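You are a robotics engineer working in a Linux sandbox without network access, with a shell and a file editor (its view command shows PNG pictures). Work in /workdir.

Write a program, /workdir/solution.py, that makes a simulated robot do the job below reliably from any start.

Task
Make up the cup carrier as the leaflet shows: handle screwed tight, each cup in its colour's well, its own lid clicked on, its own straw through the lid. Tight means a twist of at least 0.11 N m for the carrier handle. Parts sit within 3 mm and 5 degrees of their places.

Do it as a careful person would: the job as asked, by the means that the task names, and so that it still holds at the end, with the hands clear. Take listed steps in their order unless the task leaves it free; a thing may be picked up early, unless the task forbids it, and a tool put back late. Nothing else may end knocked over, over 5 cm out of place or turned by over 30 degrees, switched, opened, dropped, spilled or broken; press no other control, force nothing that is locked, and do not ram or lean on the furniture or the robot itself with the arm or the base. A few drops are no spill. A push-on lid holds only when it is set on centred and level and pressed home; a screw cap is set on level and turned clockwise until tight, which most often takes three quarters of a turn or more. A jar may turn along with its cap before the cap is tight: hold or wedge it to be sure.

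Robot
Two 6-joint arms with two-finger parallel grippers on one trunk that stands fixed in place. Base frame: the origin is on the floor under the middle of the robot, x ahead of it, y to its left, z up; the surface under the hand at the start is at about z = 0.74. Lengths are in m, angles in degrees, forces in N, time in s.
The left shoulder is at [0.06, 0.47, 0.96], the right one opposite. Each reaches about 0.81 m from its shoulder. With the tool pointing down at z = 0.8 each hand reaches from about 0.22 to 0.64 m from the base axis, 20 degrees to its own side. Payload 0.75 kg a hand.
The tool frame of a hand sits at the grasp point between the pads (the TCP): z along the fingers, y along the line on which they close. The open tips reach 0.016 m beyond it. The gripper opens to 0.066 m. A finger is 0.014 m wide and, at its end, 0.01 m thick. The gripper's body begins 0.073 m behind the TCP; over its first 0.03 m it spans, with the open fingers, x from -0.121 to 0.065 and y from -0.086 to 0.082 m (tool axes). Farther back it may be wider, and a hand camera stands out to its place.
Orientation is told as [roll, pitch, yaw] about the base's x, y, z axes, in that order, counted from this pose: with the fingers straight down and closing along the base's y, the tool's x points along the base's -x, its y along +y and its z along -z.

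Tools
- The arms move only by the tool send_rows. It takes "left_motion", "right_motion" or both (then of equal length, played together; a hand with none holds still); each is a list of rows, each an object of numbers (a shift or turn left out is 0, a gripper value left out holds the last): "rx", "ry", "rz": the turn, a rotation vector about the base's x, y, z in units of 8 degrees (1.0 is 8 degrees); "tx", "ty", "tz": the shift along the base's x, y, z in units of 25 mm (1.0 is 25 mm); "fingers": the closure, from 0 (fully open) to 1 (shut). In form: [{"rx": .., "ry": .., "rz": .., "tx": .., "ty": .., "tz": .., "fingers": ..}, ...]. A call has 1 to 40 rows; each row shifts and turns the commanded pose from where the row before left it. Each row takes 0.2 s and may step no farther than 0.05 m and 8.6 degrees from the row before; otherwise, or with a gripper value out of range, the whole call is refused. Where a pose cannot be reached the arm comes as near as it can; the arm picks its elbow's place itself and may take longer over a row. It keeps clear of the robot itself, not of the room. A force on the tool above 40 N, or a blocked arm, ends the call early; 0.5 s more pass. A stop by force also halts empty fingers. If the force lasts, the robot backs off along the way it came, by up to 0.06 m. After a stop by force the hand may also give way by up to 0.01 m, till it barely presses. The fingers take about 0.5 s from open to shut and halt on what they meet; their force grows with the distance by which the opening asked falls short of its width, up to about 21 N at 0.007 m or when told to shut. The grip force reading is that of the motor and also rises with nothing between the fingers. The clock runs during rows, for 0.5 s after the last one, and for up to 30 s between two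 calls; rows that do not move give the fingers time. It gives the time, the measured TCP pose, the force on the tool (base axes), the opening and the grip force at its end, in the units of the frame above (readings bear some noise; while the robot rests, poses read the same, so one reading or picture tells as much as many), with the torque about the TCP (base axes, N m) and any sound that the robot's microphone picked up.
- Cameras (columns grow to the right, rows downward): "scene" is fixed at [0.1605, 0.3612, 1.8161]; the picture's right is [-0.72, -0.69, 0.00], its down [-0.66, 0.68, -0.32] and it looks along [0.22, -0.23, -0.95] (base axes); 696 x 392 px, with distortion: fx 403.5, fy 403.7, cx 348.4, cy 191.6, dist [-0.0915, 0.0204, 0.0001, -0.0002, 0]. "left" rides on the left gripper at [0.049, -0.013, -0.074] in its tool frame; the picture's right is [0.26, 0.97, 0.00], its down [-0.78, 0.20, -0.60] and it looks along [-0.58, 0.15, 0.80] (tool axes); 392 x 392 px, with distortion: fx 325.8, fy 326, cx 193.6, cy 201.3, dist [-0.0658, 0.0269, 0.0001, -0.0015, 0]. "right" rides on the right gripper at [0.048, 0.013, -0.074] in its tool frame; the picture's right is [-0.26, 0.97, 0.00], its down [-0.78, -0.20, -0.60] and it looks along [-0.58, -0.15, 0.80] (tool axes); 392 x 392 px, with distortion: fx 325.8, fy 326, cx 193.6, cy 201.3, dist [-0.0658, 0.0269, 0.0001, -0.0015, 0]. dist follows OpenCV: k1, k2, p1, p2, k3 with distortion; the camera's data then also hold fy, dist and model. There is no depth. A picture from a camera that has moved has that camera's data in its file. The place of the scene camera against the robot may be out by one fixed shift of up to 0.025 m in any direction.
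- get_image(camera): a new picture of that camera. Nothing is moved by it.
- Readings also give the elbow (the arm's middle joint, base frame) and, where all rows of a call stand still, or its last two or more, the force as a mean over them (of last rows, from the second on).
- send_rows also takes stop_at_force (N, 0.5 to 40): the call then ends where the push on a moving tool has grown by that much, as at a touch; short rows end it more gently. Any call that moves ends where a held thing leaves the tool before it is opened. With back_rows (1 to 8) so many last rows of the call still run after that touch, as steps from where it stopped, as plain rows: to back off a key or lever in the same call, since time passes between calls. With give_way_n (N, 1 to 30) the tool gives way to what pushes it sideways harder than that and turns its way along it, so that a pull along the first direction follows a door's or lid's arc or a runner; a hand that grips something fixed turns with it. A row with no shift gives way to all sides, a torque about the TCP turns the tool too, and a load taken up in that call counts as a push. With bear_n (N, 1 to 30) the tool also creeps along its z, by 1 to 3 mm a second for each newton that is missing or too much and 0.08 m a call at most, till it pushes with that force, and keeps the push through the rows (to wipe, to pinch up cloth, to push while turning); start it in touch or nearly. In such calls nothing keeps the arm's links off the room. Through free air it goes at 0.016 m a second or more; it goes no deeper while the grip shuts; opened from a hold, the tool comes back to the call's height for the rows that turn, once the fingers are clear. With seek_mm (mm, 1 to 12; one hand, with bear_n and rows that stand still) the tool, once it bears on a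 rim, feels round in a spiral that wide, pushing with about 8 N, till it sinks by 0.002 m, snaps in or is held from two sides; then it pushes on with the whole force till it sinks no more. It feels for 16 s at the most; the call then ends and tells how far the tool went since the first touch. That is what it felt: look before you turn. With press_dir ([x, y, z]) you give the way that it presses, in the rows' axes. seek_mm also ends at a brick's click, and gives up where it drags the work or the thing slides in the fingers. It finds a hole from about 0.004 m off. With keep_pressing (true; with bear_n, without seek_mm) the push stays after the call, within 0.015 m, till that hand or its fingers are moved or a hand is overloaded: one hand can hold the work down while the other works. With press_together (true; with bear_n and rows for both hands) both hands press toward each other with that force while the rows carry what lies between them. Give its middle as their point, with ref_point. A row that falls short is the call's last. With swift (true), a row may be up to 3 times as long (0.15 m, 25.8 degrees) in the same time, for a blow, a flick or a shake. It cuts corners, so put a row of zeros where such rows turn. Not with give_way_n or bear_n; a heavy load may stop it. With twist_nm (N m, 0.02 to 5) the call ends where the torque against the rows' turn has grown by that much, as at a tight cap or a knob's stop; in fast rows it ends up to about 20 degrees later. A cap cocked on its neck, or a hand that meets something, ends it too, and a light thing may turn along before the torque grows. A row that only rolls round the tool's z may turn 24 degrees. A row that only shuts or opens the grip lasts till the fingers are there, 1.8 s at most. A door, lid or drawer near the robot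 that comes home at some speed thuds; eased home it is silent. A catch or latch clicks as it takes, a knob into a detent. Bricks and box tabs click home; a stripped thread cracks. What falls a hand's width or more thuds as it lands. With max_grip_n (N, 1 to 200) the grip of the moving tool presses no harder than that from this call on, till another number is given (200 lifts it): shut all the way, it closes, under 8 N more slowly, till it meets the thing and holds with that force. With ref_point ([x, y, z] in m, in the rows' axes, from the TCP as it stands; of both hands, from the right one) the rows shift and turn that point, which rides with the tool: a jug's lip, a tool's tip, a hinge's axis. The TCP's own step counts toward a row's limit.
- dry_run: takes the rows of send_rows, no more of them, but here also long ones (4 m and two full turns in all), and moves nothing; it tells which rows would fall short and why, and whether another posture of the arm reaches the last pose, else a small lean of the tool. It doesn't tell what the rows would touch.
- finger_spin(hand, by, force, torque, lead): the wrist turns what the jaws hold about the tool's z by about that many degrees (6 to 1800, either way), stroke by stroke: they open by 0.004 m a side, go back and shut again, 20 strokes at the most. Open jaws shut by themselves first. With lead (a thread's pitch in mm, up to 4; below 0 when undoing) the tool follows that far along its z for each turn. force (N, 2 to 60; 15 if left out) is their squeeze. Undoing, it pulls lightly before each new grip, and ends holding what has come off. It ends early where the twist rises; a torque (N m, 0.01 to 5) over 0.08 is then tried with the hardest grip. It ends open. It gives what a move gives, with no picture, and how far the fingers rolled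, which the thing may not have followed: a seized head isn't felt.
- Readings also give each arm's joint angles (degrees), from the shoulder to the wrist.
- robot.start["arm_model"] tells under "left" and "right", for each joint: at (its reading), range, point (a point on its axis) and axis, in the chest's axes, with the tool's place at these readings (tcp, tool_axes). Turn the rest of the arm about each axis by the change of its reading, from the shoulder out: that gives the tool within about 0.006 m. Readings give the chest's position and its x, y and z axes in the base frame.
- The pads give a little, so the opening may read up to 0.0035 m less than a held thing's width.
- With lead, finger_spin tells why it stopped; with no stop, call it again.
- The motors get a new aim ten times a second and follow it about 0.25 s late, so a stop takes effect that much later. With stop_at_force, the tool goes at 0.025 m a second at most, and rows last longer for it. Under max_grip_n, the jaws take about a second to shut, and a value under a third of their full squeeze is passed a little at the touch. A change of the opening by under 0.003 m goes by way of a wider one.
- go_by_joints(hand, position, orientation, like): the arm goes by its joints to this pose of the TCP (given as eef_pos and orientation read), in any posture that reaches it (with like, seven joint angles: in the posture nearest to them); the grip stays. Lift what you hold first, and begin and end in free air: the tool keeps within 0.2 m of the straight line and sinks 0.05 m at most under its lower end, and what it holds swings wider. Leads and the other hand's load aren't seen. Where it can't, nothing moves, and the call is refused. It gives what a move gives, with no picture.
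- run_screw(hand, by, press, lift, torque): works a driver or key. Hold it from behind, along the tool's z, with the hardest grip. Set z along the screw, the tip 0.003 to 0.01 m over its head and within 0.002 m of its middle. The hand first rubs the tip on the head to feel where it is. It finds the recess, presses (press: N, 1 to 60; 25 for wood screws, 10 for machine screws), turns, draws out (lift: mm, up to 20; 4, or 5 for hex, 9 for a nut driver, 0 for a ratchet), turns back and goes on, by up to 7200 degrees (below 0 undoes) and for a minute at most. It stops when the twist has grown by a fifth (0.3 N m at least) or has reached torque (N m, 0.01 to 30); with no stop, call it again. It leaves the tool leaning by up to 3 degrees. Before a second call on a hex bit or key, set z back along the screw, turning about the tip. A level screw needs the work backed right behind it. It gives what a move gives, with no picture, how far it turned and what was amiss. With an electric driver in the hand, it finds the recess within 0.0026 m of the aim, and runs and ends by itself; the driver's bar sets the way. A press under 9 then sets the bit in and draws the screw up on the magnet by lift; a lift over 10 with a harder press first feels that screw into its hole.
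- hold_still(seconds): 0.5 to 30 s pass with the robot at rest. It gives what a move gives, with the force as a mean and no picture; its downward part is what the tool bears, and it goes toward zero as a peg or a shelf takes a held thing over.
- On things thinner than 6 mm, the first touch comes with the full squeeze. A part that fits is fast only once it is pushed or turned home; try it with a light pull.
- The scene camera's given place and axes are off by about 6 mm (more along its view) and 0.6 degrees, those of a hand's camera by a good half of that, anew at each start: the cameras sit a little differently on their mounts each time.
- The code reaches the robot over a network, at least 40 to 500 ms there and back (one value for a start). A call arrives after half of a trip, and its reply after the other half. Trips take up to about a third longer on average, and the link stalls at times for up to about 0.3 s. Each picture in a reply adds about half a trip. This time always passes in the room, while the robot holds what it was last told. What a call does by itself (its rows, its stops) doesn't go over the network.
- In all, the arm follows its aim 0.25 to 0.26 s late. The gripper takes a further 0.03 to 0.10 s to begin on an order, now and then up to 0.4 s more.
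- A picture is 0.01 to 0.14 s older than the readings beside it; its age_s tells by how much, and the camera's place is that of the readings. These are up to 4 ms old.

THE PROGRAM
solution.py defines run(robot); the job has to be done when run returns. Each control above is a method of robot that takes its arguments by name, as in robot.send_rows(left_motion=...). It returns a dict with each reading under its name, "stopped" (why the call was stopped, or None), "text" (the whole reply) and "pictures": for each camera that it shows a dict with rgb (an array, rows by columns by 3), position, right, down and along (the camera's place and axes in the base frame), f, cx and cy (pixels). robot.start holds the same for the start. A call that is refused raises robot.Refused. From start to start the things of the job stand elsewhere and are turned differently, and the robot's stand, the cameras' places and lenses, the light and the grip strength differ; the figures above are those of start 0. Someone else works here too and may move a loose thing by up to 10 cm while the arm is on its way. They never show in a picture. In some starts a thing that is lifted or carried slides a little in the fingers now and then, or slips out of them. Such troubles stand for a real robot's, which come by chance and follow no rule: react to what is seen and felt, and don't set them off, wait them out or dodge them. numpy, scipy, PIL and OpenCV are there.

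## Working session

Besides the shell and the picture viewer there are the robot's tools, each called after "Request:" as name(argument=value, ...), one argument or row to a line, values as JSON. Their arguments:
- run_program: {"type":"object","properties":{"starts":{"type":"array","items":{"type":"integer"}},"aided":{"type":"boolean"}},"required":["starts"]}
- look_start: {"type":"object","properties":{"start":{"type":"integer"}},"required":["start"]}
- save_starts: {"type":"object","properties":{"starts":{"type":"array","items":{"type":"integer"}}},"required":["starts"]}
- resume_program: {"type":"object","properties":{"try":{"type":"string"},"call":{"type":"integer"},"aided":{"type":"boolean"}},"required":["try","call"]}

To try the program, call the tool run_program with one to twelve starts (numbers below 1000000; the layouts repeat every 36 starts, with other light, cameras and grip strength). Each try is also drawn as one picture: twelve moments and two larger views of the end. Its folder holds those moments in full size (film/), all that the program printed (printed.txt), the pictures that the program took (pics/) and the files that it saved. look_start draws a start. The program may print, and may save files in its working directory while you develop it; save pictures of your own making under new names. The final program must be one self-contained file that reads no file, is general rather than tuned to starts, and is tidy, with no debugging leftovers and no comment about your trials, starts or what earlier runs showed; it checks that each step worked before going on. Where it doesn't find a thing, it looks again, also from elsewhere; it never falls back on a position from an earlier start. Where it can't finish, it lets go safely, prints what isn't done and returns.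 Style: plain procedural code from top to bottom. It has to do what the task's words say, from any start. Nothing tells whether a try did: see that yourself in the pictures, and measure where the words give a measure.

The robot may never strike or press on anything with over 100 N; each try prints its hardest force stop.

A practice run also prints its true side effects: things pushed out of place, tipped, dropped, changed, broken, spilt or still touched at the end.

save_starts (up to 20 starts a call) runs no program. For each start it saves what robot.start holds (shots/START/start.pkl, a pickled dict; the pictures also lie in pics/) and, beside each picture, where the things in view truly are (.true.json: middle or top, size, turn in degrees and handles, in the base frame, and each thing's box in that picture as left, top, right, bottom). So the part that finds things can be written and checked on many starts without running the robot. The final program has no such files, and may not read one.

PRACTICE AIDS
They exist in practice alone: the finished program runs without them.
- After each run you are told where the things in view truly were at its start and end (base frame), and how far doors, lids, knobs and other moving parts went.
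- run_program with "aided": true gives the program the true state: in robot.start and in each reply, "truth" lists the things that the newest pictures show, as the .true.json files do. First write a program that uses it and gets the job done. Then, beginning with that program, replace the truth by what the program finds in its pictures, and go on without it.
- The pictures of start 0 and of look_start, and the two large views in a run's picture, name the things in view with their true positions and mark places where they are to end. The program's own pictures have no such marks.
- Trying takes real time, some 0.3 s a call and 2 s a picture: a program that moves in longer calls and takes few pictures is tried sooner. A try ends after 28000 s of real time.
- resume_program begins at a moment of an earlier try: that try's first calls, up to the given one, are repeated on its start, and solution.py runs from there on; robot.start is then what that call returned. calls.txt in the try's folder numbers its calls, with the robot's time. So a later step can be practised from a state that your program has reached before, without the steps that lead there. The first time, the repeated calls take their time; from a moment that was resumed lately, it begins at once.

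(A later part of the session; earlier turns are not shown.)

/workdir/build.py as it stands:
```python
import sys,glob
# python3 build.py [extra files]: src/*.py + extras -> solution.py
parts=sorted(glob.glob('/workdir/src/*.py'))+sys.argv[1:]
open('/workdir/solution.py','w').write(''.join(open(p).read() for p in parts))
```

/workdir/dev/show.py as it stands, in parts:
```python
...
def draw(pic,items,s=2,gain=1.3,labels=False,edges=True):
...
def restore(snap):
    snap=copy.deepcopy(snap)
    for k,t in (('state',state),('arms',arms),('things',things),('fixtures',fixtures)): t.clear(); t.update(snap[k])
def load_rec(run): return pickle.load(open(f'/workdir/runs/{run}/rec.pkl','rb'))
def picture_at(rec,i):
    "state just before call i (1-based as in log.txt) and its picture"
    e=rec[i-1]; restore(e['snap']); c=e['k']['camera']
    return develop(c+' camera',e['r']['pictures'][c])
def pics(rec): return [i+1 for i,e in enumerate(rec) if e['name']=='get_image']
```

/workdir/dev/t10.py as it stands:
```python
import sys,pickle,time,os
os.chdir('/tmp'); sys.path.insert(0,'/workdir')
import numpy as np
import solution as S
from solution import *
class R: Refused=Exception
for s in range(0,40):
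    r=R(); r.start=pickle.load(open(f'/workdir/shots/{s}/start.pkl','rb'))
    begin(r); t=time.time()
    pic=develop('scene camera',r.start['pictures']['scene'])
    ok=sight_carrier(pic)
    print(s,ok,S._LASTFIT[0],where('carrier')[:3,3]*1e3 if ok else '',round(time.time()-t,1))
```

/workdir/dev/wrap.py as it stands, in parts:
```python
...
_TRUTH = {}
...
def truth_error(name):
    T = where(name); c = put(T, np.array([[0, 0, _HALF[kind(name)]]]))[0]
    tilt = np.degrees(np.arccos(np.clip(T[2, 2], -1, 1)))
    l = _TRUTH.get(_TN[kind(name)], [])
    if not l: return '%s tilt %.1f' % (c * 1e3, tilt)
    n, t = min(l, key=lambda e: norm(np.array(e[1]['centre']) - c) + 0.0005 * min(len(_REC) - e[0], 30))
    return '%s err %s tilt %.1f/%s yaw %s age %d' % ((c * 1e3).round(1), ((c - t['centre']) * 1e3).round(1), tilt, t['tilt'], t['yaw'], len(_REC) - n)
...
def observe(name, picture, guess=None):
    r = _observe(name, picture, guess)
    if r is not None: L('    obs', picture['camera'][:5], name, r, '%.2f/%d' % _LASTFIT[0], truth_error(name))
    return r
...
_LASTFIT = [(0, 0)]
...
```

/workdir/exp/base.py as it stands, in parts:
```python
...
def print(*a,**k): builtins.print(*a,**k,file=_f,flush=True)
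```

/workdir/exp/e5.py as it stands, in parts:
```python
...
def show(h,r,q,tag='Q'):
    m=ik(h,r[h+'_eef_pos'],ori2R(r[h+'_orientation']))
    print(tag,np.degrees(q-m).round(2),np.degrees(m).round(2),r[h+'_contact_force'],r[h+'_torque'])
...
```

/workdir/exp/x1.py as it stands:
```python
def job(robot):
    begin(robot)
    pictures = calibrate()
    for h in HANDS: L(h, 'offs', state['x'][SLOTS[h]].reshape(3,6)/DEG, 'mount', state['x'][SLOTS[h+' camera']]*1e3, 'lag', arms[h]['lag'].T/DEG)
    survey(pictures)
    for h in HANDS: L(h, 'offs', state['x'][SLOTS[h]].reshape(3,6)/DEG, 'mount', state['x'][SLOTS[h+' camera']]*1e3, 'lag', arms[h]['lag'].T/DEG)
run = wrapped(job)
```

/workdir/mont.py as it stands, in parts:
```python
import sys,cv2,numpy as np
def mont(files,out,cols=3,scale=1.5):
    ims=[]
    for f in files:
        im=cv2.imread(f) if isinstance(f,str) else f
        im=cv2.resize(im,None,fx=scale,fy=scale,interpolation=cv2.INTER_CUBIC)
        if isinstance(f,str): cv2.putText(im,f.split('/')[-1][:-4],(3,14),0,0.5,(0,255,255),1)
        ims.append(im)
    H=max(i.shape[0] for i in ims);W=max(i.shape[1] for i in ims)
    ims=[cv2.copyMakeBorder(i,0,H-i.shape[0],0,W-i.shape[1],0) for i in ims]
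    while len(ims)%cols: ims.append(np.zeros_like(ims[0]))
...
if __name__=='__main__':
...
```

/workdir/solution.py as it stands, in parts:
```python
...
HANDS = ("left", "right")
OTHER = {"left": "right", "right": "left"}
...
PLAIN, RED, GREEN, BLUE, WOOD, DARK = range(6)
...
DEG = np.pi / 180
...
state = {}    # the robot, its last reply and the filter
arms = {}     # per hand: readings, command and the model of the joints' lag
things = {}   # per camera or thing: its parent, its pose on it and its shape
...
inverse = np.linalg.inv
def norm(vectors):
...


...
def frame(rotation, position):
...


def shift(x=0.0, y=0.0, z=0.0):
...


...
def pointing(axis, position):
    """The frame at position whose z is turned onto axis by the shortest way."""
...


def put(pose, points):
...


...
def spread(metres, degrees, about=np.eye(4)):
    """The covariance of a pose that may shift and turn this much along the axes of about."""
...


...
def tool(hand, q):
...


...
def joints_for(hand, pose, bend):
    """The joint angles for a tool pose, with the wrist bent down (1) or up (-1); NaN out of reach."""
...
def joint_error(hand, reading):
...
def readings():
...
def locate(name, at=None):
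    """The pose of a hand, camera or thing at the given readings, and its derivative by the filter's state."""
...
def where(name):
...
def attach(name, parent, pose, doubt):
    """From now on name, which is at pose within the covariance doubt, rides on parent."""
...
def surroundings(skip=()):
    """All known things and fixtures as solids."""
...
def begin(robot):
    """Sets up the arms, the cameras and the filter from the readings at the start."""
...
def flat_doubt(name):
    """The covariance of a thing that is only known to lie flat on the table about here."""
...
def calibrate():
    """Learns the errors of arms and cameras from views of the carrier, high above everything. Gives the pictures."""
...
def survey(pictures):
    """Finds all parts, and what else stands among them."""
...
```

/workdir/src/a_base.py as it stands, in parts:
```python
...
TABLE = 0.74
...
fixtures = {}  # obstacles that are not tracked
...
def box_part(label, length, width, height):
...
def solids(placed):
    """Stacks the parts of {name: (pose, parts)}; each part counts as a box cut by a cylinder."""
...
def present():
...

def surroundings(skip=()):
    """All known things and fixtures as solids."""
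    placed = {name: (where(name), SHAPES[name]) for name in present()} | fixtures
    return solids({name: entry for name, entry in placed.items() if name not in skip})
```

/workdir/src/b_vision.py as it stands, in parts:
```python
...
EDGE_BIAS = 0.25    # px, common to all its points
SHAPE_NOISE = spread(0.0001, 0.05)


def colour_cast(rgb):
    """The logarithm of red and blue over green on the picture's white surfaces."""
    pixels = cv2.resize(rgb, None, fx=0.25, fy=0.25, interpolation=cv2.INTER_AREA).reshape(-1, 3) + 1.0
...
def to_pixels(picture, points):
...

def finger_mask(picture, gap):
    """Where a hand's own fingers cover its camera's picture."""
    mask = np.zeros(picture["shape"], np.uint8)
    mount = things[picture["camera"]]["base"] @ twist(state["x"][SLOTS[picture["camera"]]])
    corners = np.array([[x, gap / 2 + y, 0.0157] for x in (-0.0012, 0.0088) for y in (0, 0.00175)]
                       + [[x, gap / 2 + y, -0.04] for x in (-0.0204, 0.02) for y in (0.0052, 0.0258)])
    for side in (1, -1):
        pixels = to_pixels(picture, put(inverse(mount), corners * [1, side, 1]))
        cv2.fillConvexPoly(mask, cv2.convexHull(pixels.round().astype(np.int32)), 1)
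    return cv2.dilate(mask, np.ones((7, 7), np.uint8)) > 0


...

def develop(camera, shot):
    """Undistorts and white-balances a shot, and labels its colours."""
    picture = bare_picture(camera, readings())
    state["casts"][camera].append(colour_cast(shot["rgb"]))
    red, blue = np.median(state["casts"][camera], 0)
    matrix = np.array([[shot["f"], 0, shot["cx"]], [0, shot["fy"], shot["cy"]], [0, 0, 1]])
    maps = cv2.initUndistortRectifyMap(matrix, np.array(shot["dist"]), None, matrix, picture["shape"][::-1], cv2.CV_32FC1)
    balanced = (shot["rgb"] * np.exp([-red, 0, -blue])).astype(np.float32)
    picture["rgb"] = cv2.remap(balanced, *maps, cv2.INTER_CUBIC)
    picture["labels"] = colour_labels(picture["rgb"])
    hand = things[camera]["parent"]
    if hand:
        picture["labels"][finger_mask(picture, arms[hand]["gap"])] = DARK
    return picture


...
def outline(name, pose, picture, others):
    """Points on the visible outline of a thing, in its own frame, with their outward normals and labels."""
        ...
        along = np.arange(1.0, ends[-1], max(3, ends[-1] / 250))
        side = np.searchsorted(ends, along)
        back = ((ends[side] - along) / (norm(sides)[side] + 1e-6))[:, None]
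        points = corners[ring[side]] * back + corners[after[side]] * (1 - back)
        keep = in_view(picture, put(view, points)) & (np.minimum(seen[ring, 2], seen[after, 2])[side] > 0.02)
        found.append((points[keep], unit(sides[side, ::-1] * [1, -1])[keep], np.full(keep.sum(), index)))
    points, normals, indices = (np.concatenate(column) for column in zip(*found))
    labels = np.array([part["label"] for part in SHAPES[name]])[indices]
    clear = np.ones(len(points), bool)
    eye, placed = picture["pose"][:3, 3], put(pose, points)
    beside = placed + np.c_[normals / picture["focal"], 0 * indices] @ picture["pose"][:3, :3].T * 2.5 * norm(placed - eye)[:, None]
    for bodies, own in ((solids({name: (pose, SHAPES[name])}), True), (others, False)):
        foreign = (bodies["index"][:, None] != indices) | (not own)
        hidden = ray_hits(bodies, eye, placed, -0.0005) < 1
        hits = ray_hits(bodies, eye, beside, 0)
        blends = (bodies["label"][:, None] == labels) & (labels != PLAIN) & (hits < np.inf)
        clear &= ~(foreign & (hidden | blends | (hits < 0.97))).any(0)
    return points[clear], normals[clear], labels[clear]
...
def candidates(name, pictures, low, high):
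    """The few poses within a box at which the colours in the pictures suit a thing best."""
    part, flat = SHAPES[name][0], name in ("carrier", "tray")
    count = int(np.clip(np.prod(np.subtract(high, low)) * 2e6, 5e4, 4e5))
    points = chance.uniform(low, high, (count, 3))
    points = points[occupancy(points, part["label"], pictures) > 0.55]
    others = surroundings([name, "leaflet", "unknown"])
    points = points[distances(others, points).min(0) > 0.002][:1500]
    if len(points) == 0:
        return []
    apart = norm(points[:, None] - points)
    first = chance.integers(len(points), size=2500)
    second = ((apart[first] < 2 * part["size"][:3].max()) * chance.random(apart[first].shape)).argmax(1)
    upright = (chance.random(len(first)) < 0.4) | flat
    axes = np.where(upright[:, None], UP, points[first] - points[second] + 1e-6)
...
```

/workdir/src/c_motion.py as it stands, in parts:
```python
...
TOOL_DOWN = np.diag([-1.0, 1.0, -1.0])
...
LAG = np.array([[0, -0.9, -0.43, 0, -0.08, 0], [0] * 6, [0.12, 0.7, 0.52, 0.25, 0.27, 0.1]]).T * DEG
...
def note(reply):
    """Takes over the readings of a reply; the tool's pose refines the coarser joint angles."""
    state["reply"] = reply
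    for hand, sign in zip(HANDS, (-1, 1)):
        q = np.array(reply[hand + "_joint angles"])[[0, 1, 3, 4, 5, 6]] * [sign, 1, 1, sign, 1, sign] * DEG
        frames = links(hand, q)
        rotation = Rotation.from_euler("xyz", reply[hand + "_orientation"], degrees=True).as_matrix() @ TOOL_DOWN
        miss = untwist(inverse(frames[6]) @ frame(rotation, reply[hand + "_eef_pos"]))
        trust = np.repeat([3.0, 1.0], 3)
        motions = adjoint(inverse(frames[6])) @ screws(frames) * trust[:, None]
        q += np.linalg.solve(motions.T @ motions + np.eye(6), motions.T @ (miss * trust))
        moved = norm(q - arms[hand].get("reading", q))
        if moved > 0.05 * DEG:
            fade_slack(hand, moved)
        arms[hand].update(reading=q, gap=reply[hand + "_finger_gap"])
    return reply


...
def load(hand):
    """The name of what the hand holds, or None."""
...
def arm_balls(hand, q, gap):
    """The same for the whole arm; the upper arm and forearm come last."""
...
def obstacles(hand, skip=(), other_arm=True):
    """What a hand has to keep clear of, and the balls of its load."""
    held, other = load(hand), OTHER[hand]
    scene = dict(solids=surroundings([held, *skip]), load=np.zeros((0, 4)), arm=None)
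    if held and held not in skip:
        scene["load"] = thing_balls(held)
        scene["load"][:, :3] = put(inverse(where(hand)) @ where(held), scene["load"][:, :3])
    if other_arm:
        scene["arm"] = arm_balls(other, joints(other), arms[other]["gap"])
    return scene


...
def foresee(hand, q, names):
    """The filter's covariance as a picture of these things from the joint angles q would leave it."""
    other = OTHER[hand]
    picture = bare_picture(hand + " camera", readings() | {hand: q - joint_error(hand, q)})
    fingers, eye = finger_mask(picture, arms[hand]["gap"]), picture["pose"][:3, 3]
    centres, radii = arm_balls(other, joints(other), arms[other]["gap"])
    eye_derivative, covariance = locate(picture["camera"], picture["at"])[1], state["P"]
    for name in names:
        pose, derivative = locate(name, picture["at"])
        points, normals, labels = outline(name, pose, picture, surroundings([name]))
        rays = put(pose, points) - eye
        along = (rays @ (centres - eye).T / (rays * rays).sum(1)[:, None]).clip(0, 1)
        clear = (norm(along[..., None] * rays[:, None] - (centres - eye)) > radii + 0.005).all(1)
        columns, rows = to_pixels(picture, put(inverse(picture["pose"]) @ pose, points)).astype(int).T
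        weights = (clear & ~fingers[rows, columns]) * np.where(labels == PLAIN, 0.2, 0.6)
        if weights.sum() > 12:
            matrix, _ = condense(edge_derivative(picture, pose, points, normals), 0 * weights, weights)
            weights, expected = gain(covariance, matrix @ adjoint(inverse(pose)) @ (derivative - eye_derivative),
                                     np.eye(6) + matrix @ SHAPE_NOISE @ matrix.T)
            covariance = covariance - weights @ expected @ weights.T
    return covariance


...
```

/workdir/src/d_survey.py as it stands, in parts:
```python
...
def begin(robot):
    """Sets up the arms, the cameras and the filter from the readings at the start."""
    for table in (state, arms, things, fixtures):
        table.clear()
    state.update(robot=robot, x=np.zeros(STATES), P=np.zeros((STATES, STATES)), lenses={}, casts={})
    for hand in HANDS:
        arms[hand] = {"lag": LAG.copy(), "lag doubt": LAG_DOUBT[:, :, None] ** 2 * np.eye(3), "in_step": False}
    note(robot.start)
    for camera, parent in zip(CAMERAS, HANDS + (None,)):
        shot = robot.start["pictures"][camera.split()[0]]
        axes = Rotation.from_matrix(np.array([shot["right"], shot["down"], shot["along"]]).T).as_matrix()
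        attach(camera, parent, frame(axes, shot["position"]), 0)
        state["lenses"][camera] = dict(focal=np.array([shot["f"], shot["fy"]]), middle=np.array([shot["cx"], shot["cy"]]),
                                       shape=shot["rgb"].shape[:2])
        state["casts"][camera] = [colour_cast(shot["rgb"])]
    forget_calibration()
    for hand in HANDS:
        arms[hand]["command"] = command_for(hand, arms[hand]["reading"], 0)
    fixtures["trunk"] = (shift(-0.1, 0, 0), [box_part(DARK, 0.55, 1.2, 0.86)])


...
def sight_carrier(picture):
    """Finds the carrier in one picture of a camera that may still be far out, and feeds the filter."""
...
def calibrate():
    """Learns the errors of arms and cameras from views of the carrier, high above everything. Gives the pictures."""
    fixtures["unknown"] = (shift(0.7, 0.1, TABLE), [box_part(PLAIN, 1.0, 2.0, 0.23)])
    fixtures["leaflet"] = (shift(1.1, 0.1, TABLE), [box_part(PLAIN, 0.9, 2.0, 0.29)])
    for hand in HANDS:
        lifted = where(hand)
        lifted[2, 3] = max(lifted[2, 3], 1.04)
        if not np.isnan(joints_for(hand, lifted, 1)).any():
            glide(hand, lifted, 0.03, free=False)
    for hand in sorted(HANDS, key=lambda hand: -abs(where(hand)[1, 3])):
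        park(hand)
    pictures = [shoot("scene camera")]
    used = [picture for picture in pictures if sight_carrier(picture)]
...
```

View /workdir/v/a.png

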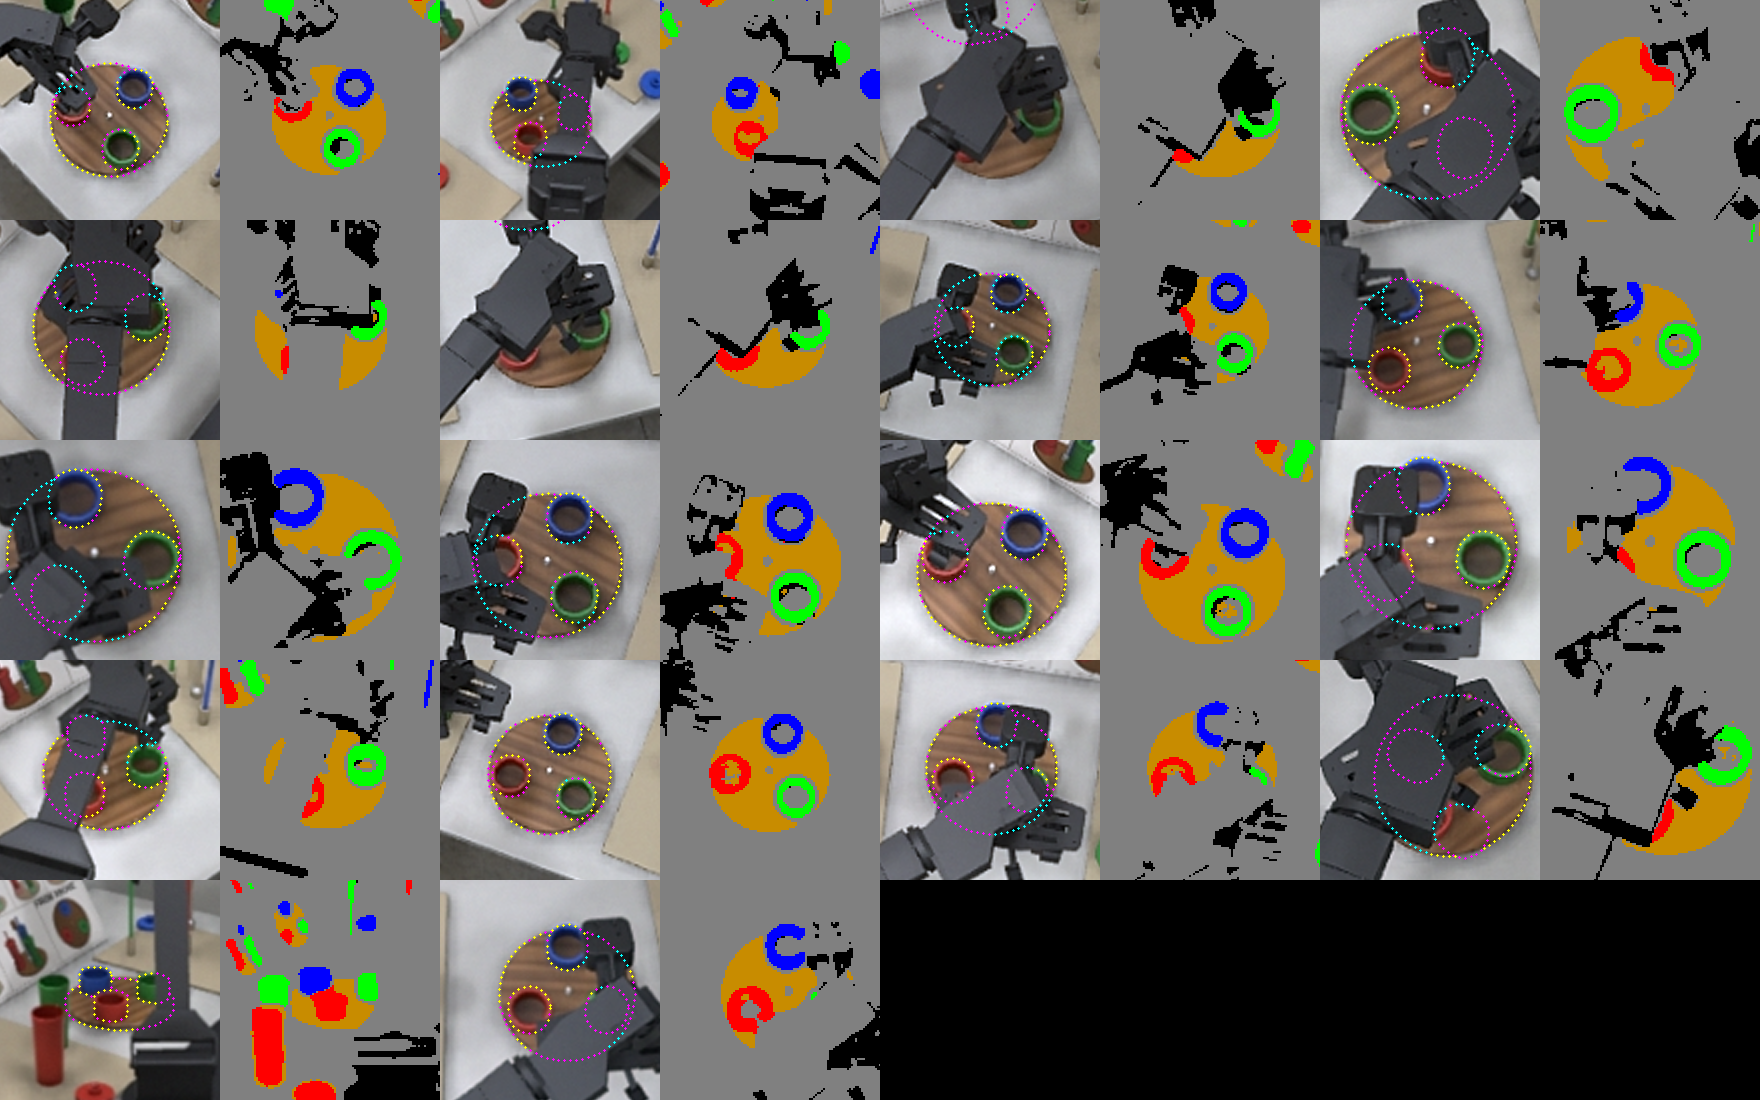

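```bash
cd /workdir; python3 - <<'E'
import re
p='src/b_vision.py'; s=open(p).read()
a=s.index('def finger_mask'); b=s.index('def develop')
s=s[:a]+'''def robot_depth(picture):
    """For each pixel, about how far off the robot itself is there; infinite where it does not show."""
    patches, into = [], inverse(picture["pose"])
    angles = np.arange(12) * np.pi / 6
    for hand in HANDS:
        q, gap = picture["at"][hand] + joint_error(hand, picture["at"][hand]), arms[hand]["gap"]
        own = things[picture["camera"]]["parent"] == hand
        for side in (1, -1):
            corners = put(into @ tool(hand, q), (FINGER + [0, gap / 2, 0]) * [1, side, 1])
            patches += [(0 if own else corners[:, 2].mean() - 0.02, corners)]
        centres, radii = arm_balls(hand, q, gap)
        for centre, radius in zip(put(into, centres), radii):
            if radius > 0.01 and not own:
                ring = put(pointing(centre, centre), np.c_[np.cos(angles), np.sin(angles), 0 * angles] * (1.2 * radius))
                patches.append((centre[2], ring))
    depth = np.full(picture["shape"], np.inf, np.float32)
    for distance, corners in sorted(patches, key=lambda patch: -patch[0]):
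        if corners[:, 2].min() > 0.005:
            cv2.fillConvexPoly(depth, cv2.convexHull(to_pixels(picture, corners).round().astype(np.int32)), float(distance))
    return cv2.erode(depth, np.ones((7, 7), np.uint8))


def bare_picture(camera, at):
    """What is known of a picture before it is taken at the given readings."""
    picture = dict(state["lenses"][camera], camera=camera, at=at, pose=locate(camera, at)[0])
    return picture | dict(robot=robot_depth(picture))


'''+s[b:]
s=s.replace('''    hand = things[camera]["parent"]
    if hand:
        picture["labels"][finger_mask(picture, arms[hand]["gap"])] = DARK
''','''    picture["labels"][(picture["robot"] < np.inf) & (picture["labels"] == PLAIN) | (picture["robot"] == 0)] = DARK
''')
s=s.replace('''SHAPE_NOISE = spread(0.0001, 0.05)
''','''SHAPE_NOISE = spread(0.0001, 0.05)
# The corners of a finger in the tool's frame, when shut.
FINGER = np.array([[x, y, 0.0157] for x in (-0.0012, 0.0088) for y in (0, 0.00175)]
                  + [[x, y, -0.04] for x in (-0.0204, 0.02) for y in (0.0052, 0.0258)])
''')
s=s.replace('''    clear = np.ones(len(points), bool)
''','''    columns, rows = to_pixels(picture, put(view, points)).round().astype(int).T
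    clear = picture["robot"][rows, columns] > put(view, points)[:, 2]
''')
open(p,'w').write(s)
p='src/c_motion.py'; s=open(p).read()
a=s.index('    other = OTHER[hand]\n    picture = bare'); b=s.index('        if weights.sum() > 12')
s=s[:a]+'''    picture = bare_picture(hand + " camera", readings() | {hand: q - joint_error(hand, q)})
    eye_derivative, covariance = locate(picture["camera"], picture["at"])[1], state["P"]
    for name in names:
        pose, derivative = locate(name, picture["at"])
        points, normals, labels = outline(name, pose, picture, surroundings([name]))
        weights = np.where(labels == PLAIN, 0.2, 0.6)
'''+s[b:]
open(p,'w').write(s)
E
python3 build.py dev/wrap.py exp/x1.py; python3 dev/t10.py | awk '{printf "%s:%s ",$1,$2}'
cat > dev/mock.py <<'E'
"kinematic stand-in for the robot (no pictures): for testing motion code"
import numpy as np, pickle, copy
import solution as S
from solution import *
class Mock:
    class Refused(Exception): pass
    def __init__(s,n):
        s.start=pickle.load(open(f'/workdir/shots/{n}/start.pkl','rb')); s.r={k:v for k,v in s.start.items() if k!='pictures'}
        s.T={h:frame(Rotation.from_euler('xyz',s.r[h+'_orientation'],degrees=True).as_matrix()@TOOL_DOWN,s.r[h+'_eef_pos']) for h in HANDS}
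        s.q={h:joints_for(h,s.T[h],1) for h in HANDS}; s.rows=0; s.calls=0
    def reply(s):
        s.calls+=1
        for h,g in zip(HANDS,(-1,1)):
            q=s.q[h]; T=tool(h,q); a=q/DEG
            s.r[h+'_eef_pos']=T[:3,3].tolist(); s.r[h+'_orientation']=Rotation.from_matrix(T[:3,:3]@TOOL_DOWN).as_euler('xyz',degrees=True).tolist()
            s.r[h+'_joint angles']=[g*a[0],a[1],0,a[2],g*a[3],a[4],g*a[5]]
        s.r['stopped']=None
        return copy.deepcopy(s.r)
    def to(s,h):
        c=[joints_for(h,s.T[h],b) for b in (1,-1)]; c=min(c,key=lambda c:np.abs(c-s.q[h]-S.LAG[:,0]).sum())
        assert not np.isnan(c).any()
        c=c-S.LAG[:,0]; s.q[h]=np.clip(s.q[h],c-S.LAG[:,2],c+S.LAG[:,2])
    def send_rows(s,**k):
        for h in HANDS:
            for row in k.get(h+'_motion',[]):
                s.rows+=1
                t=np.array([row.get(a,0) for a in('tx','ty','tz')])*.025; w=np.array([row.get(a,0) for a in('rx','ry','rz')])*8*DEG
                assert norm(t)<=.05 and norm(w)<=8.6*DEG
                s.T[h]=frame(Rotation.from_rotvec(w).as_matrix()@s.T[h][:3,:3],s.T[h][:3,3]+t); s.to(h)
                if 'fingers' in row: s.r[h+'_finger_gap']=max(.066*(1-row['fingers']),getattr(s,'width',0) if row['fingers']==1 else 0)
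        return s.reply()
    def go_by_joints(s,hand,position,orientation,like):
        s.T[hand]=frame(Rotation.from_euler('xyz',orientation,degrees=True).as_matrix()@TOOL_DOWN,position); s.to(hand); return s.reply()
    def hold_still(s,**k): return s.reply()
    def get_image(s,camera): return dict(pictures={camera:s.start['pictures'][camera]})
E
cat > dev/t12.py <<'E'
from show import *
from mock import Mock
def sc(p):
    if 'carrier' not in things: attach('carrier',None,shift(.45,.1,.74),flat_doubt('carrier'))
    return True
S.sight_carrier=sc; S.observe=lambda *a:None; S.take_stock=lambda *a:None
for s in (0,7,11,12):
    t=time.time(); m=Mock(s); begin(m); p=calibrate(); print(s,m.calls,m.rows,time.time()-t); survey(p); print(s,m.calls,m.rows,time.time()-t)
E
cd dev; python3 t12.py; tail -5 /tmp/log.txt
```

```text
0:False 1:True 2:False 3:True 4:False 5:False 6:True 7:False 8:False 9:True 10:False 11:False 12:True 13:True 14:True 15:True 16:False 17:True 18:True 19:True 20:True 21:True 22:False 23:True 24:False 25:True 26:True 27:True 28:True 29:False 30:False 31:False 32:True 33:False 34:False 35:True 36:False 37:True 38:True 39:False 0 20 236 9.049416542053223
0 30 421 11.051164388656616
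7 20 253 10.01404857635498
7 30 472 11.828990936279297
11 19 226 9.992137670516968
11 29 405 11.660553216934204
12 20 231 10.253820657730103
12 30 427 12.241508483886719
[0 46s]   move right 9 err [ 0. -0.  0.] dq [-0.   -0.   -0.   -0.    0.    0.01] q [  4. -15. 122.  41.  85.  -0.] F [0.0, 0.1, 0.6]
[0 46s]   move right 22 err [-0.  0. -0.] dq [ 0.  0. -0. -0.  0.  0.] q [ 71.   6.  93. -21.  63. 138.] F [0.0, 0.1, 0.6]
[0 46s]   move right 16 err [0. 0. 0.] dq [ 0. -0.  0. -0. -0.  0.] q [ 44.  14.  79. -17.  96.  13.] F [0.0, 0.1, 0.6]
[0 47s]   move right 19 err [-0. -0. -0.] dq [-0.  0. -0.  0.  0. -0.] q [  -4.   15.   78.   13.   60. -148.] F [0.0, 0.1, 0.6]
[0 47s]   move right 22 err [0. 0. 0.] dq [ 0. -0.  0. -0. -0.  0.] q [ -5. -35. 115.  -0.  85.   0.] F [0.0, 0.1, 0.6]
```

Request:
run_program(
  starts=[0,18],
  aided=true,
)

```text
start 0: the program ran to its end; ended at 68 s after 31 calls; force stops 0; side effects: none; picture: runs/009_start0/film.png
truly, at the start (base frame, m): cup carrier middle [0.381, 0.134, 0.763], turned -100.0 degrees; juice cup middle [0.411, 0.566, 0.799], turned 2.0 degrees; cup straw middle [0.435, -0.13, 0.835], turned -90.0 degrees; juice cup middle [0.402, 0.413, 0.807], turned -179.0 degrees; cup straw middle [0.525, -0.065, 0.835], turned -90.0 degrees; juice cup middle [0.584, 0.463, 0.807], turned -105.0 degrees; cup straw middle [0.435, -0.06, 0.835], turned -90.0 degrees; carrier handle middle [0.597, -0.181, 0.84], turned 1.0 degrees; cup lid middle [0.32, 0.324, 0.759], turned 33.0 degrees; cup lid middle [0.45, -0.285, 0.755], turned 115.0 degrees; cup lid middle [0.334, -0.248, 0.759], turned -80.0 degrees; lid board middle [0.425, -0.135, 0.764], turned -90.0 degrees; cup board middle [0.425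, 0.395, 0.744], turned -90.0 degrees; carrier leaflet middle [0.716, 0.167, 0.873], turned -89.0 degrees
truly, at the end (base frame, m): cup carrier middle [0.381, 0.134, 0.763], turned -100.0 degrees; juice cup middle [0.411, 0.566, 0.799], turned 2.0 degrees; cup straw middle [0.435, -0.13, 0.835], turned -90.0 degrees; juice cup middle [0.402, 0.413, 0.807], turned -179.0 degrees; cup straw middle [0.525, -0.065, 0.835], turned -90.0 degrees; juice cup middle [0.584, 0.463, 0.807], turned -105.0 degrees; cup straw middle [0.435, -0.06, 0.835], turned -90.0 degrees; carrier handle middle [0.597, -0.181, 0.84], turned 1.0 degrees; cup lid middle [0.32, 0.324, 0.759], turned 33.0 degrees; cup lid middle [0.45, -0.285, 0.755], turned 115.0 degrees; cup lid middle [0.334, -0.248, 0.759], turned -80.0 degrees; cup board middle [0.425, 0.395, 0.744], turned -90.0 degrees; carrier leaflet middle [0.716, 0.167, 0.873], turned -89.0 degrees; lid board middle [0.425, -0.135, 0.764], turned -90.0 degrees
Traceback (most recent call last):
  File "solution.py", line 1167, in run
    try: job(_Robot(robot))
         ~~~^^^^^^^^^^^^^^^
  File "solution.py", line 1175, in job
    pictures = calibrate()
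  File "solution.py", line 1057, in calibrate
    raise Setback(f"the {hand} camera does not find the carrier")
<run_path>.Setback: the left camera does not find the carrier

start 18: the program ran to its end; ended at 51 s after 31 calls; force stops 0; side effects: none; picture: runs/009_start18/film.png
truly, at the start (base frame, m): cup carrier middle [0.442, 0.193, 0.763], turned -99.0 degrees; juice cup middle [0.399, 0.635, 0.778], turned -26.0 degrees; cup straw middle [0.426, -0.074, 0.835], turned -92.0 degrees; juice cup middle [0.657, 0.453, 0.763], turned -78.0 degrees; cup straw middle [0.518, -0.012, 0.835], turned -92.0 degrees; juice cup middle [0.502, 0.553, 0.807], turned 97.0 degrees; cup straw middle [0.428, -0.004, 0.835], turned -92.0 degrees; carrier handle middle [0.411, -0.163, 0.848], turned 157.0 degrees; cup lid middle [0.295, 0.372, 0.759], turned -61.0 degrees; cup lid middle [0.579, -0.099, 0.758], turned -27.0 degrees; cup lid middle [0.281, -0.088, 0.759], turned 12.0 degrees; cup board middle [0.417, 0.443, 0.744], turned -91.0 degrees; carrier leaflet middle [0.695, 0.169, 0.873], turned -91.0 degrees; lid board middle [0.416, -0.078, 0.764], turned -92.0 degrees
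truly, at the end (base frame, m): cup carrier middle [0.442, 0.193, 0.763], turned -99.0 degrees; juice cup middle [0.399, 0.635, 0.778], turned -26.0 degrees; cup straw middle [0.426, -0.074, 0.835], turned -92.0 degrees; juice cup middle [0.657, 0.453, 0.763], turned -78.0 degrees; cup straw middle [0.518, -0.012, 0.835], turned -92.0 degrees; juice cup middle [0.502, 0.553, 0.807], turned 97.0 degrees; cup straw middle [0.428, -0.004, 0.835], turned -92.0 degrees; carrier handle middle [0.411, -0.163, 0.848], turned 157.0 degrees; cup lid middle [0.295, 0.372, 0.759], turned -61.0 degrees; cup lid middle [0.579, -0.099, 0.758], turned -27.0 degrees; cup lid middle [0.281, -0.088, 0.759], turned 12.0 degrees; lid board middle [0.416, -0.078, 0.764], turned -92.0 degrees; carrier leaflet middle [0.695, 0.169, 0.873], turned -91.0 degrees
Traceback (most recent call last):
  File "solution.py", line 1167, in run
    try: job(_Robot(robot))
         ~~~^^^^^^^^^^^^^^^
  File "solution.py", line 1175, in job
    pictures = calibrate()
  File "solution.py", line 1057, in calibrate
    raise Setback(f"the {hand} camera does not find the carrier")
<run_path>.Setback: the left camera does not find the carrier
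```

```bash
cd /workdir; wc -l src/*; cut -c1-210 runs/009_start0/log.txt | head -24; cat > dev/v1.py <<'E'
from show import *
# usage: v1.py run scale cols [labels] idx...
run=sys.argv[1]; sc=float(sys.argv[2]); cols=int(sys.argv[3]); a=sys.argv[4:]
lab='l' in a; raw='r' in a; a=[int(x) for x in a if x not in 'lr']
rec=load_rec(run); ims=[]
for i in a or pics(rec):
    pic=picture_at(rec,i); before=[(n,where(n)) for n in present()]
    for n in present(): observe(n,pic)
    pic['pose']=locate(pic['camera'],pic['at'])[0]
    im=draw(pic,[] if raw else [(n,where(n)) for n in present()],sc); cv2.putText(im,str(i)+pic['camera'][0],(3,16),0,.6,(0,255,255),2); ims.append(im)
    if lab: ims.append(draw(pic,[],sc,labels=True))
mont(ims,'/workdir/v/a.png',cols,1)
E
cd dev; python3 v1.py 009_start0 1 4 l 9 11 13 15
```

```text
  319 src/a_base.py
  329 src/b_vision.py
  324 src/c_motion.py
  135 src/d_survey.py
 1107 total
[1 1s]   move left 2 err [ 0.6  -0.1   0.15] dq [ 0.    0.21 -0.33  0.11  0.29  0.  ] q [-51.  13.  77.   0.  91. -51.] F [3.5, -3.7, 2.9]
[2 2s]   move right 1 err [-0.01 -0.01  0.06] dq [-0.   -0.01 -0.    0.    0.    0.  ] q [53. 23. 62.  0. 96. 53.] F [-0.3, -1.7, -1.5]
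[4 5s]   move left 16 err [-2.04 -1.46  2.68] dq [-0.32 -0.74  0.02 -0.02  0.08 -0.3 ] q [  5. -36. 115.  -0.  85.  -0.] F [-1.4, -1.2, -0.7]
[6 8s]   move right 18 err [-2.58 -0.02  4.8 ] dq [ 0.1  -0.83 -0.32 -0.18  0.38  0.2 ] q [ -5. -36. 115.  -0.  85.   0.] F [-1.4, -0.4, 0.0]
[8 13s]   move left 11 err [ 1.54  1.08 -2.28] dq [ 0.08  0.52 -0.2   0.32  0.    0.16] q [ -6.  -3. 110. -38.  95.  23.] F [2.2, -0.5, 0.0]
[10 17s]   move left 11 err [ 0.92 -0.37 -0.25] dq [-0.03 -0.03  0.12 -0.14 -0.42  0.2 ] q [-24.  16.  90. -64.  70. -41.] F [3.1, -1.9, 1.4]
[12 20s]   move left 10 err [ 2.9   1.8  -3.11] dq [ 0.22  0.34 -0.04  0.32 -0.21 -0.02] q [ -22.    9.   84.  -43.   67. -109.] F [4.5, -2.7, 1.5]
[14 24s]   move left 7 err [1.38 0.04 1.4 ] dq [ 0.02  0.07 -0.43  0.2  -0.03 -0.14] q [-21.  11.  82. -57.  77. -77.] F [3.9, -1.4, 2.6]
[16 27s]   move left 6 err [ 0.61  0.48 -1.01] dq [ 0.1   0.34 -0.26 -0.01  0.36 -0.03] q [ -9.   2.  88. -40.  83. -68.] F [2.6, -1.4, 0.6]
[18 30s]   move left 4 err [-0.03  0.54 -0.39] dq [ 0.08 -0.12  0.22 -0.02 -0.16  0.31] q [-17.  -3.  91. -32.  84. -67.] F [-3.6, 1.0, -3.8]
[20 33s]   move left 7 err [ 0.07  0.11 -0.85] dq [ 0.05  0.09  0.11 -0.12 -0.01 -0.09] q [-15.  11.  94. -58.  79. -32.] F [1.2, -1.1, -1.7]
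[22 36s]   move left 4 err [-0.55  0.64  0.22] dq [ 0.05 -0.2   0.21  0.05 -0.06 -0.21] q [-16.  10.  87. -53.  87. -30.] F [-1.2, 0.7, -2.1]
[24 39s]   move left 5 err [-0.37 -0.27  0.22] dq [-0.04 -0.1   0.12 -0.05 -0.11 -0.02] q [-14.   5.  85. -46.  84. -53.] F [6.8, -0.7, 2.8]
[26 44s]   move left 7 err [-1.36  0.14  0.08] dq [-0.03 -0.19  0.33 -0.16 -0.03  0.38] q [-30.  13.  83. -52.  77. -48.] F [2.5, -1.0, 0.5]
[28 47s]   move left 6 err [ 0.05 -0.93 -0.82] dq [-0.12 -0.12  0.37 -0.04 -0.62 -0.07] q [-32.   8.  83. -31.  74. -79.] F [5.8, -2.7, 2.7]
[30 50s]   move left 3 err [-1.02 -0.17 -0.7 ] dq [-0.06  0.02  0.08 -0.07  0.13  0.23] q [-35.   2.  92. -32.  67. -85.] F [5.9, -4.1, 3.1]
[31 52s] Traceback (most recent call last):
  File "solution.py", line 1167, in run
    try: job(_Robot(robot))
         ~~~^^^^^^^^^^^^^^^
  File "solution.py", line 1175, in job
    pictures = calibrate()
  File "solution.py", line 1057, in calibrate
    raise Setback(f"the {hand} camera does not find the carrier")
```

View /workdir/v/a.png

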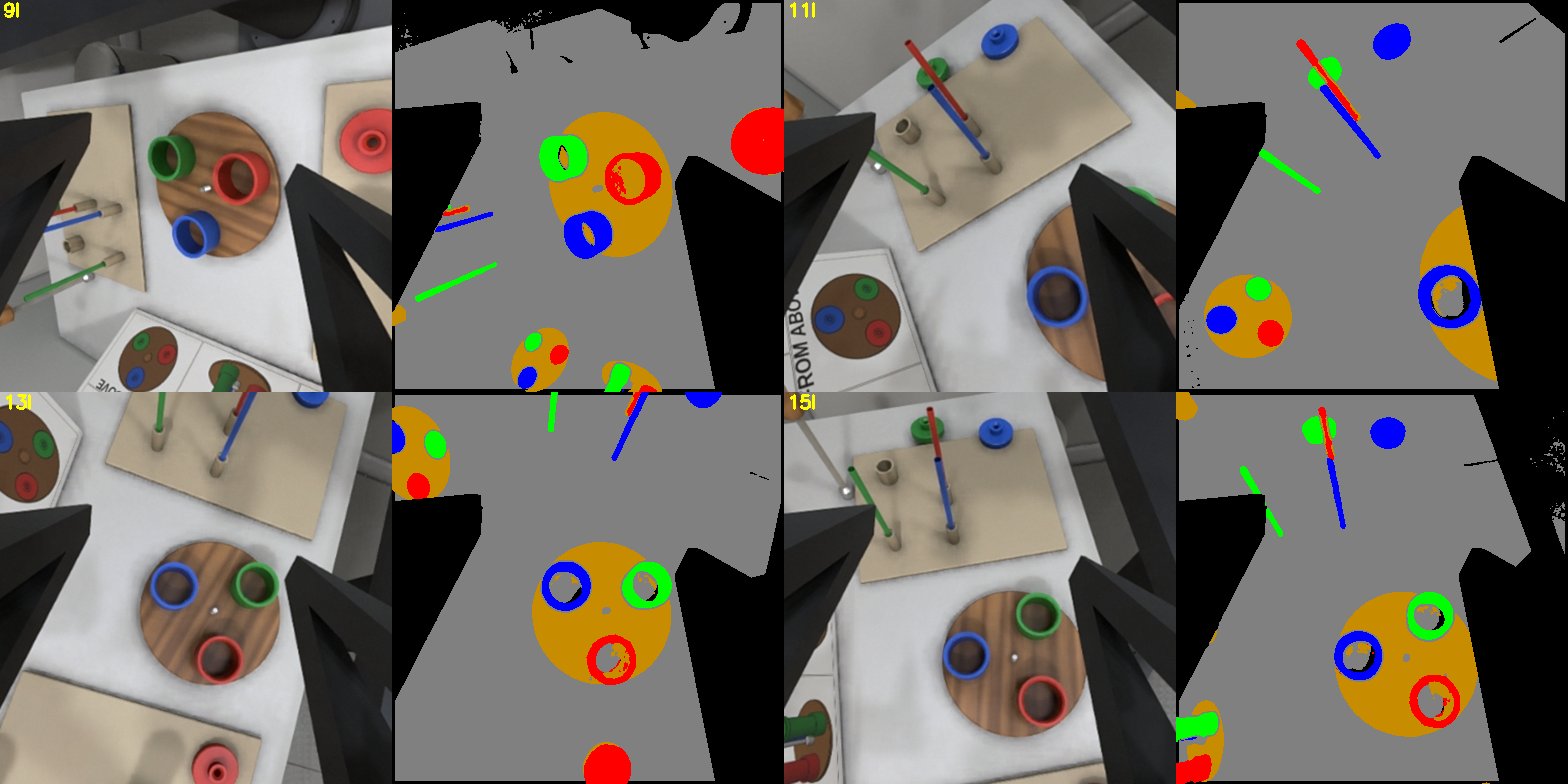

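```bash
cd /workdir; python3 - <<'E'
def sub(p,*pairs):
    s=open(p).read()
    for a,b in zip(pairs[::2],pairs[1::2]):
        assert a in s,(p,a); s=s.replace(a,b)
    open(p,'w').write(s)
sub('src/a_base.py','def surroundings(skip=()):\n    """All known things and fixtures as solids."""','def surroundings(skip=(), more=None):\n    """All known things and fixtures, and any more that are given, as solids."""',
 '| fixtures\n','| fixtures | (more or {})\n')
sub('src/b_vision.py','surroundings([name, "leaflet", "unknown"])','surroundings([name])')
sub('src/c_motion.py','surroundings([held, *skip])','surroundings([held, *skip], state["unknown"])')
sub('src/d_survey.py','''    fixtures["unknown"] = (shift(0.7, 0.1, TABLE), [box_part(PLAIN, 1.0, 2.0, 0.23)])
    fixtures["leaflet"] = (shift(1.1, 0.1, TABLE), [box_part(PLAIN, 0.9, 2.0, 0.29)])
''','''    state["unknown"] = dict(front=(shift(0.7, 0.1, TABLE), [box_part(PLAIN, 1.0, 2.0, 0.23)]),
                            back=(shift(1.1, 0.1, TABLE), [box_part(PLAIN, 0.9, 2.0, 0.29)]))
''','lenses={}, casts={})','lenses={}, casts={}, unknown={})')
E
cat > sub.py <<'E'
def sub(p,*pairs):
    p='/workdir/'+p; s=open(p).read()
    for a,b in zip(pairs[::2],pairs[1::2]):
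        assert a in s,(p,a); s=s.replace(a,b)
    open(p,'w').write(s)
def between(p,a,b,new):
    p='/workdir/'+p; s=open(p).read(); i=s.index(a); j=s.index(b,i) if b else len(s)
    open(p,'w').write(s[:i]+new+s[j:])
E
python3 build.py dev/wrap.py exp/x1.py; cat > dev/t13.py <<'E'
from show import *
for run in ('009_start0','009_start18'):
  rec=load_rec(run); restore(rec[pics(rec)[0]-1]['snap']); fixtures.pop('unknown'); fixtures.pop('leaflet'); state['unknown']={}
  for i in pics(rec):
    e=rec[i-1]; S._TRUTH.update({t['name']:[(0,t)] for t in e['r']['truth']})
    note(rec[i-2]['r']); c=e['k']['camera']; pic=develop(c+' camera',e['r']['pictures'][c]); t=time.time()
    print(i,sight_carrier(pic),S._LASTFIT[0][0].round(2),round(time.time()-t,2),truth_error('carrier'),state['x'][:6]/DEG,state['x'][36:42]*1e3)
E
cd dev; python3 t13.py
```

```text
7 True 0.66 0.42 [373.6 122.7 763. ] err [ -7.4 -11.3   0. ] tilt 0.0/0 yaw -100.0 age 0 [0. 0. 0. 0. 0. 0.] [0. 0. 0. 0. 0. 0.]
9 True 0.84 0.06 [380.4 125.7 763. ] err [-0.6 -8.3  0. ] tilt 0.0/0 yaw -100.0 age 0 [-0.55 -0.21  0.2   1.02  0.44  0.61] [-0.07 -0.28  0.05  0.07  0.15  0.35]
11 True 0.74 0.05 [374.7 119.8 763. ] err [ -6.3 -14.2  -0. ] tilt 0.0/0 yaw -100.0 age 0 [-1.7  -0.97  1.34  0.8  -1.53 -0.32] [-1.03 -2.71 -2.41 13.97 -4.82 -3.27]
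13 True 0.72 0.03 [372.5 122.1 763. ] err [ -8.5 -11.9  -0. ] tilt 0.0/0 yaw -100.0 age 0 [-1.12 -0.91  0.66  0.93 -0.32 -0.05] [-0.45 -5.74 -1.61  5.45 -0.88 -0.57]
15 True 0.72 0.03 [375.7 122.2 763. ] err [ -5.3 -11.8   0. ] tilt 0.0/0 yaw -100.0 age 0 [-1.04 -0.18  0.02  0.77 -0.13 -0.04] [-1.08 -5.47 -1.86  3.9   0.34  0.45]
17 True 0.83 0.03 [378.5 123.  763. ] err [ -2.5 -11.   -0. ] tilt 0.1/0 yaw -100.0 age 0 [-0.8   0.06 -0.29  0.84  0.03 -0.02] [-1.16 -4.77 -1.45  4.7   1.55  1.51]
19 True 0.84 0.03 [378.7 124.  763. ] err [ -2.3 -10.   -0. ] tilt 0.1/0 yaw -100.0 age 0 [-0.8  -0.28 -0.17  0.94  0.04 -0.03] [-0.88 -4.09 -1.76  5.89  0.88  0.85]
21 True 0.84 0.03 [378.2 124.2 763. ] err [-2.8 -9.8 -0. ] tilt 0.1/0 yaw -100.0 age 0 [-0.82 -0.43 -0.23  0.94  0.16 -0.1 ] [-0.8  -3.99 -1.43  6.43  0.84  0.9 ]
23 True 0.83 0.03 [377.8 124.7 763. ] err [-3.2 -9.3 -0. ] tilt 0.1/0 yaw -100.0 age 0 [-0.85 -0.4  -0.21  0.99  0.17 -0.07] [-0.53 -3.5  -1.71  5.96  1.1   1.25]
25 True 0.86 0.03 [377.7 124.2 763. ] err [-3.3 -9.8 -0. ] tilt 0.1/0 yaw -100.0 age 0 [-0.92 -0.38 -0.22  0.99  0.14 -0.12] [-0.72 -3.5  -1.6   5.71  0.99  1.18]
27 True 0.71 0.02 [378.8 125.3 763. ] err [-2.2 -8.7 -0. ] tilt 0.2/0 yaw -100.0 age 0 [-0.92 -0.   -0.32  1.08  0.12 -0.12] [-0.94 -3.03 -2.32  5.66  1.03  1.62]
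29 True 0.74 0.03 [379.6 126.  763. ] err [-1.4 -8.  -0. ] tilt 0.2/0 yaw -100.0 age 0 [-0.96  0.36 -0.48  1.21  0.1  -0.1 ] [-0.88 -2.62 -3.54  4.93  0.73  1.1 ]
31 True 0.74 0.03 [380.2 126.6 763. ] err [-0.8 -7.4 -0. ] tilt 0.2/0 yaw -100.0 age 0 [-0.95  0.56 -0.56  1.29  0.09 -0.07] [-0.67 -2.34 -4.29  4.59  0.18  0.32]
7 True 0.72 0.31 [436.6 185.7 763. ] err [-5.4 -7.3  0. ] tilt 0.0/0 yaw -99.0 age 0 [0. 0. 0. 0. 0. 0.] [0. 0. 0. 0. 0. 0.]
9 True 0.91 0.05 [439.2 187.7 763. ] err [-2.8 -5.3  0. ] tilt 0.0/0 yaw -99.0 age 0 [-0.01  0.22  0.34 -1.73  0.26 -0.28] [ 0.   -0.13  0.11  0.02 -0.34 -0.35]
11 True 0.73 0.06 [437.5 187.5 763. ] err [-4.5 -5.5  0. ] tilt 0.0/0 yaw -99.0 age 0 [ 0.78 -0.47  0.81 -2.25  0.82  0.11] [-0.48  1.09  4.39  8.66  9.94  7.59]
13 True 0.78 0.04 [437.2 189.6 763. ] err [-4.8 -3.4  0. ] tilt 0.0/0 yaw -99.0 age 0 [ 0.59 -0.5  -0.07 -1.25  1.47 -0.32] [ 1.2  -0.47  4.47 -0.62 -2.93 -2.92]
15 True 0.81 0.02 [440.9 190.1 763. ] err [-1.1 -2.9  0. ] tilt 0.0/0 yaw -99.0 age 0 [ 0.6   0.35 -0.72 -1.33  1.54 -0.26] [ 1.05 -0.23  3.68 -2.67 -2.71 -2.67]
17 True 0.87 0.03 [440.9 190.4 763. ] err [-1.1 -2.6  0. ] tilt 0.1/0 yaw -99.0 age 0 [ 0.72  0.2  -0.73 -1.37  1.64 -0.25] [ 1.23 -0.17  4.32 -1.7  -2.35 -2.85]
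19 True 0.85 0.03 [440.  190.9 763. ] err [-2.  -2.1  0. ] tilt 0.1/0 yaw -99.0 age 0 [ 0.76 -0.17 -0.59 -1.29  1.7  -0.26] [ 1.58 -0.22  4.68 -1.51 -2.57 -3.15]
21 True 0.87 0.03 [440.  190.7 763. ] err [-2.  -2.3  0. ] tilt 0.1/0 yaw -99.0 age 0 [ 0.74 -0.16 -0.64 -1.31  1.72 -0.27] [ 1.51 -0.25  4.83 -1.52 -2.35 -3.1 ]
23 True 0.86 0.02 [440.2 190.7 763. ] err [-1.8 -2.3  0. ] tilt 0.1/0 yaw -99.0 age 0 [ 0.69 -0.11 -0.61 -1.28  1.66 -0.28] [ 1.27 -0.06  4.63 -1.79 -2.06 -2.88]
25 True 0.85 0.02 [440.3 190.8 763. ] err [-1.7 -2.2  0. ] tilt 0.1/0 yaw -99.0 age 0 [ 0.72 -0.11 -0.64 -1.28  1.68 -0.28] [ 1.31 -0.07  4.8  -1.88 -2.   -2.89]
27 True 0.91 0.03 [441.5 191.1 763. ] err [-0.5 -1.9  0. ] tilt 0.1/0 yaw -99.0 age 0 [ 0.7   0.23 -0.85 -1.23  1.69 -0.26] [ 1.02  0.15  4.17 -2.57 -1.43 -2.56]
29 True 0.86 0.03 [442.6 192.1 763. ] err [ 0.6 -0.9  0. ] tilt 0.1/0 yaw -99.0 age 0 [ 0.66  0.66 -1.03 -1.05  1.65 -0.27] [ 1.16  0.62  2.79 -3.53 -2.39 -2.86]
31 True 0.82 0.03 [442.9 192.6 763. ] err [ 0.9 -0.4  0. ] tilt 0.2/0 yaw -99.0 age 0 [ 0.69  0.79 -1.11 -0.97  1.65 -0.27] [ 1.29  0.73  2.26 -4.04 -3.18 -3.09]
```

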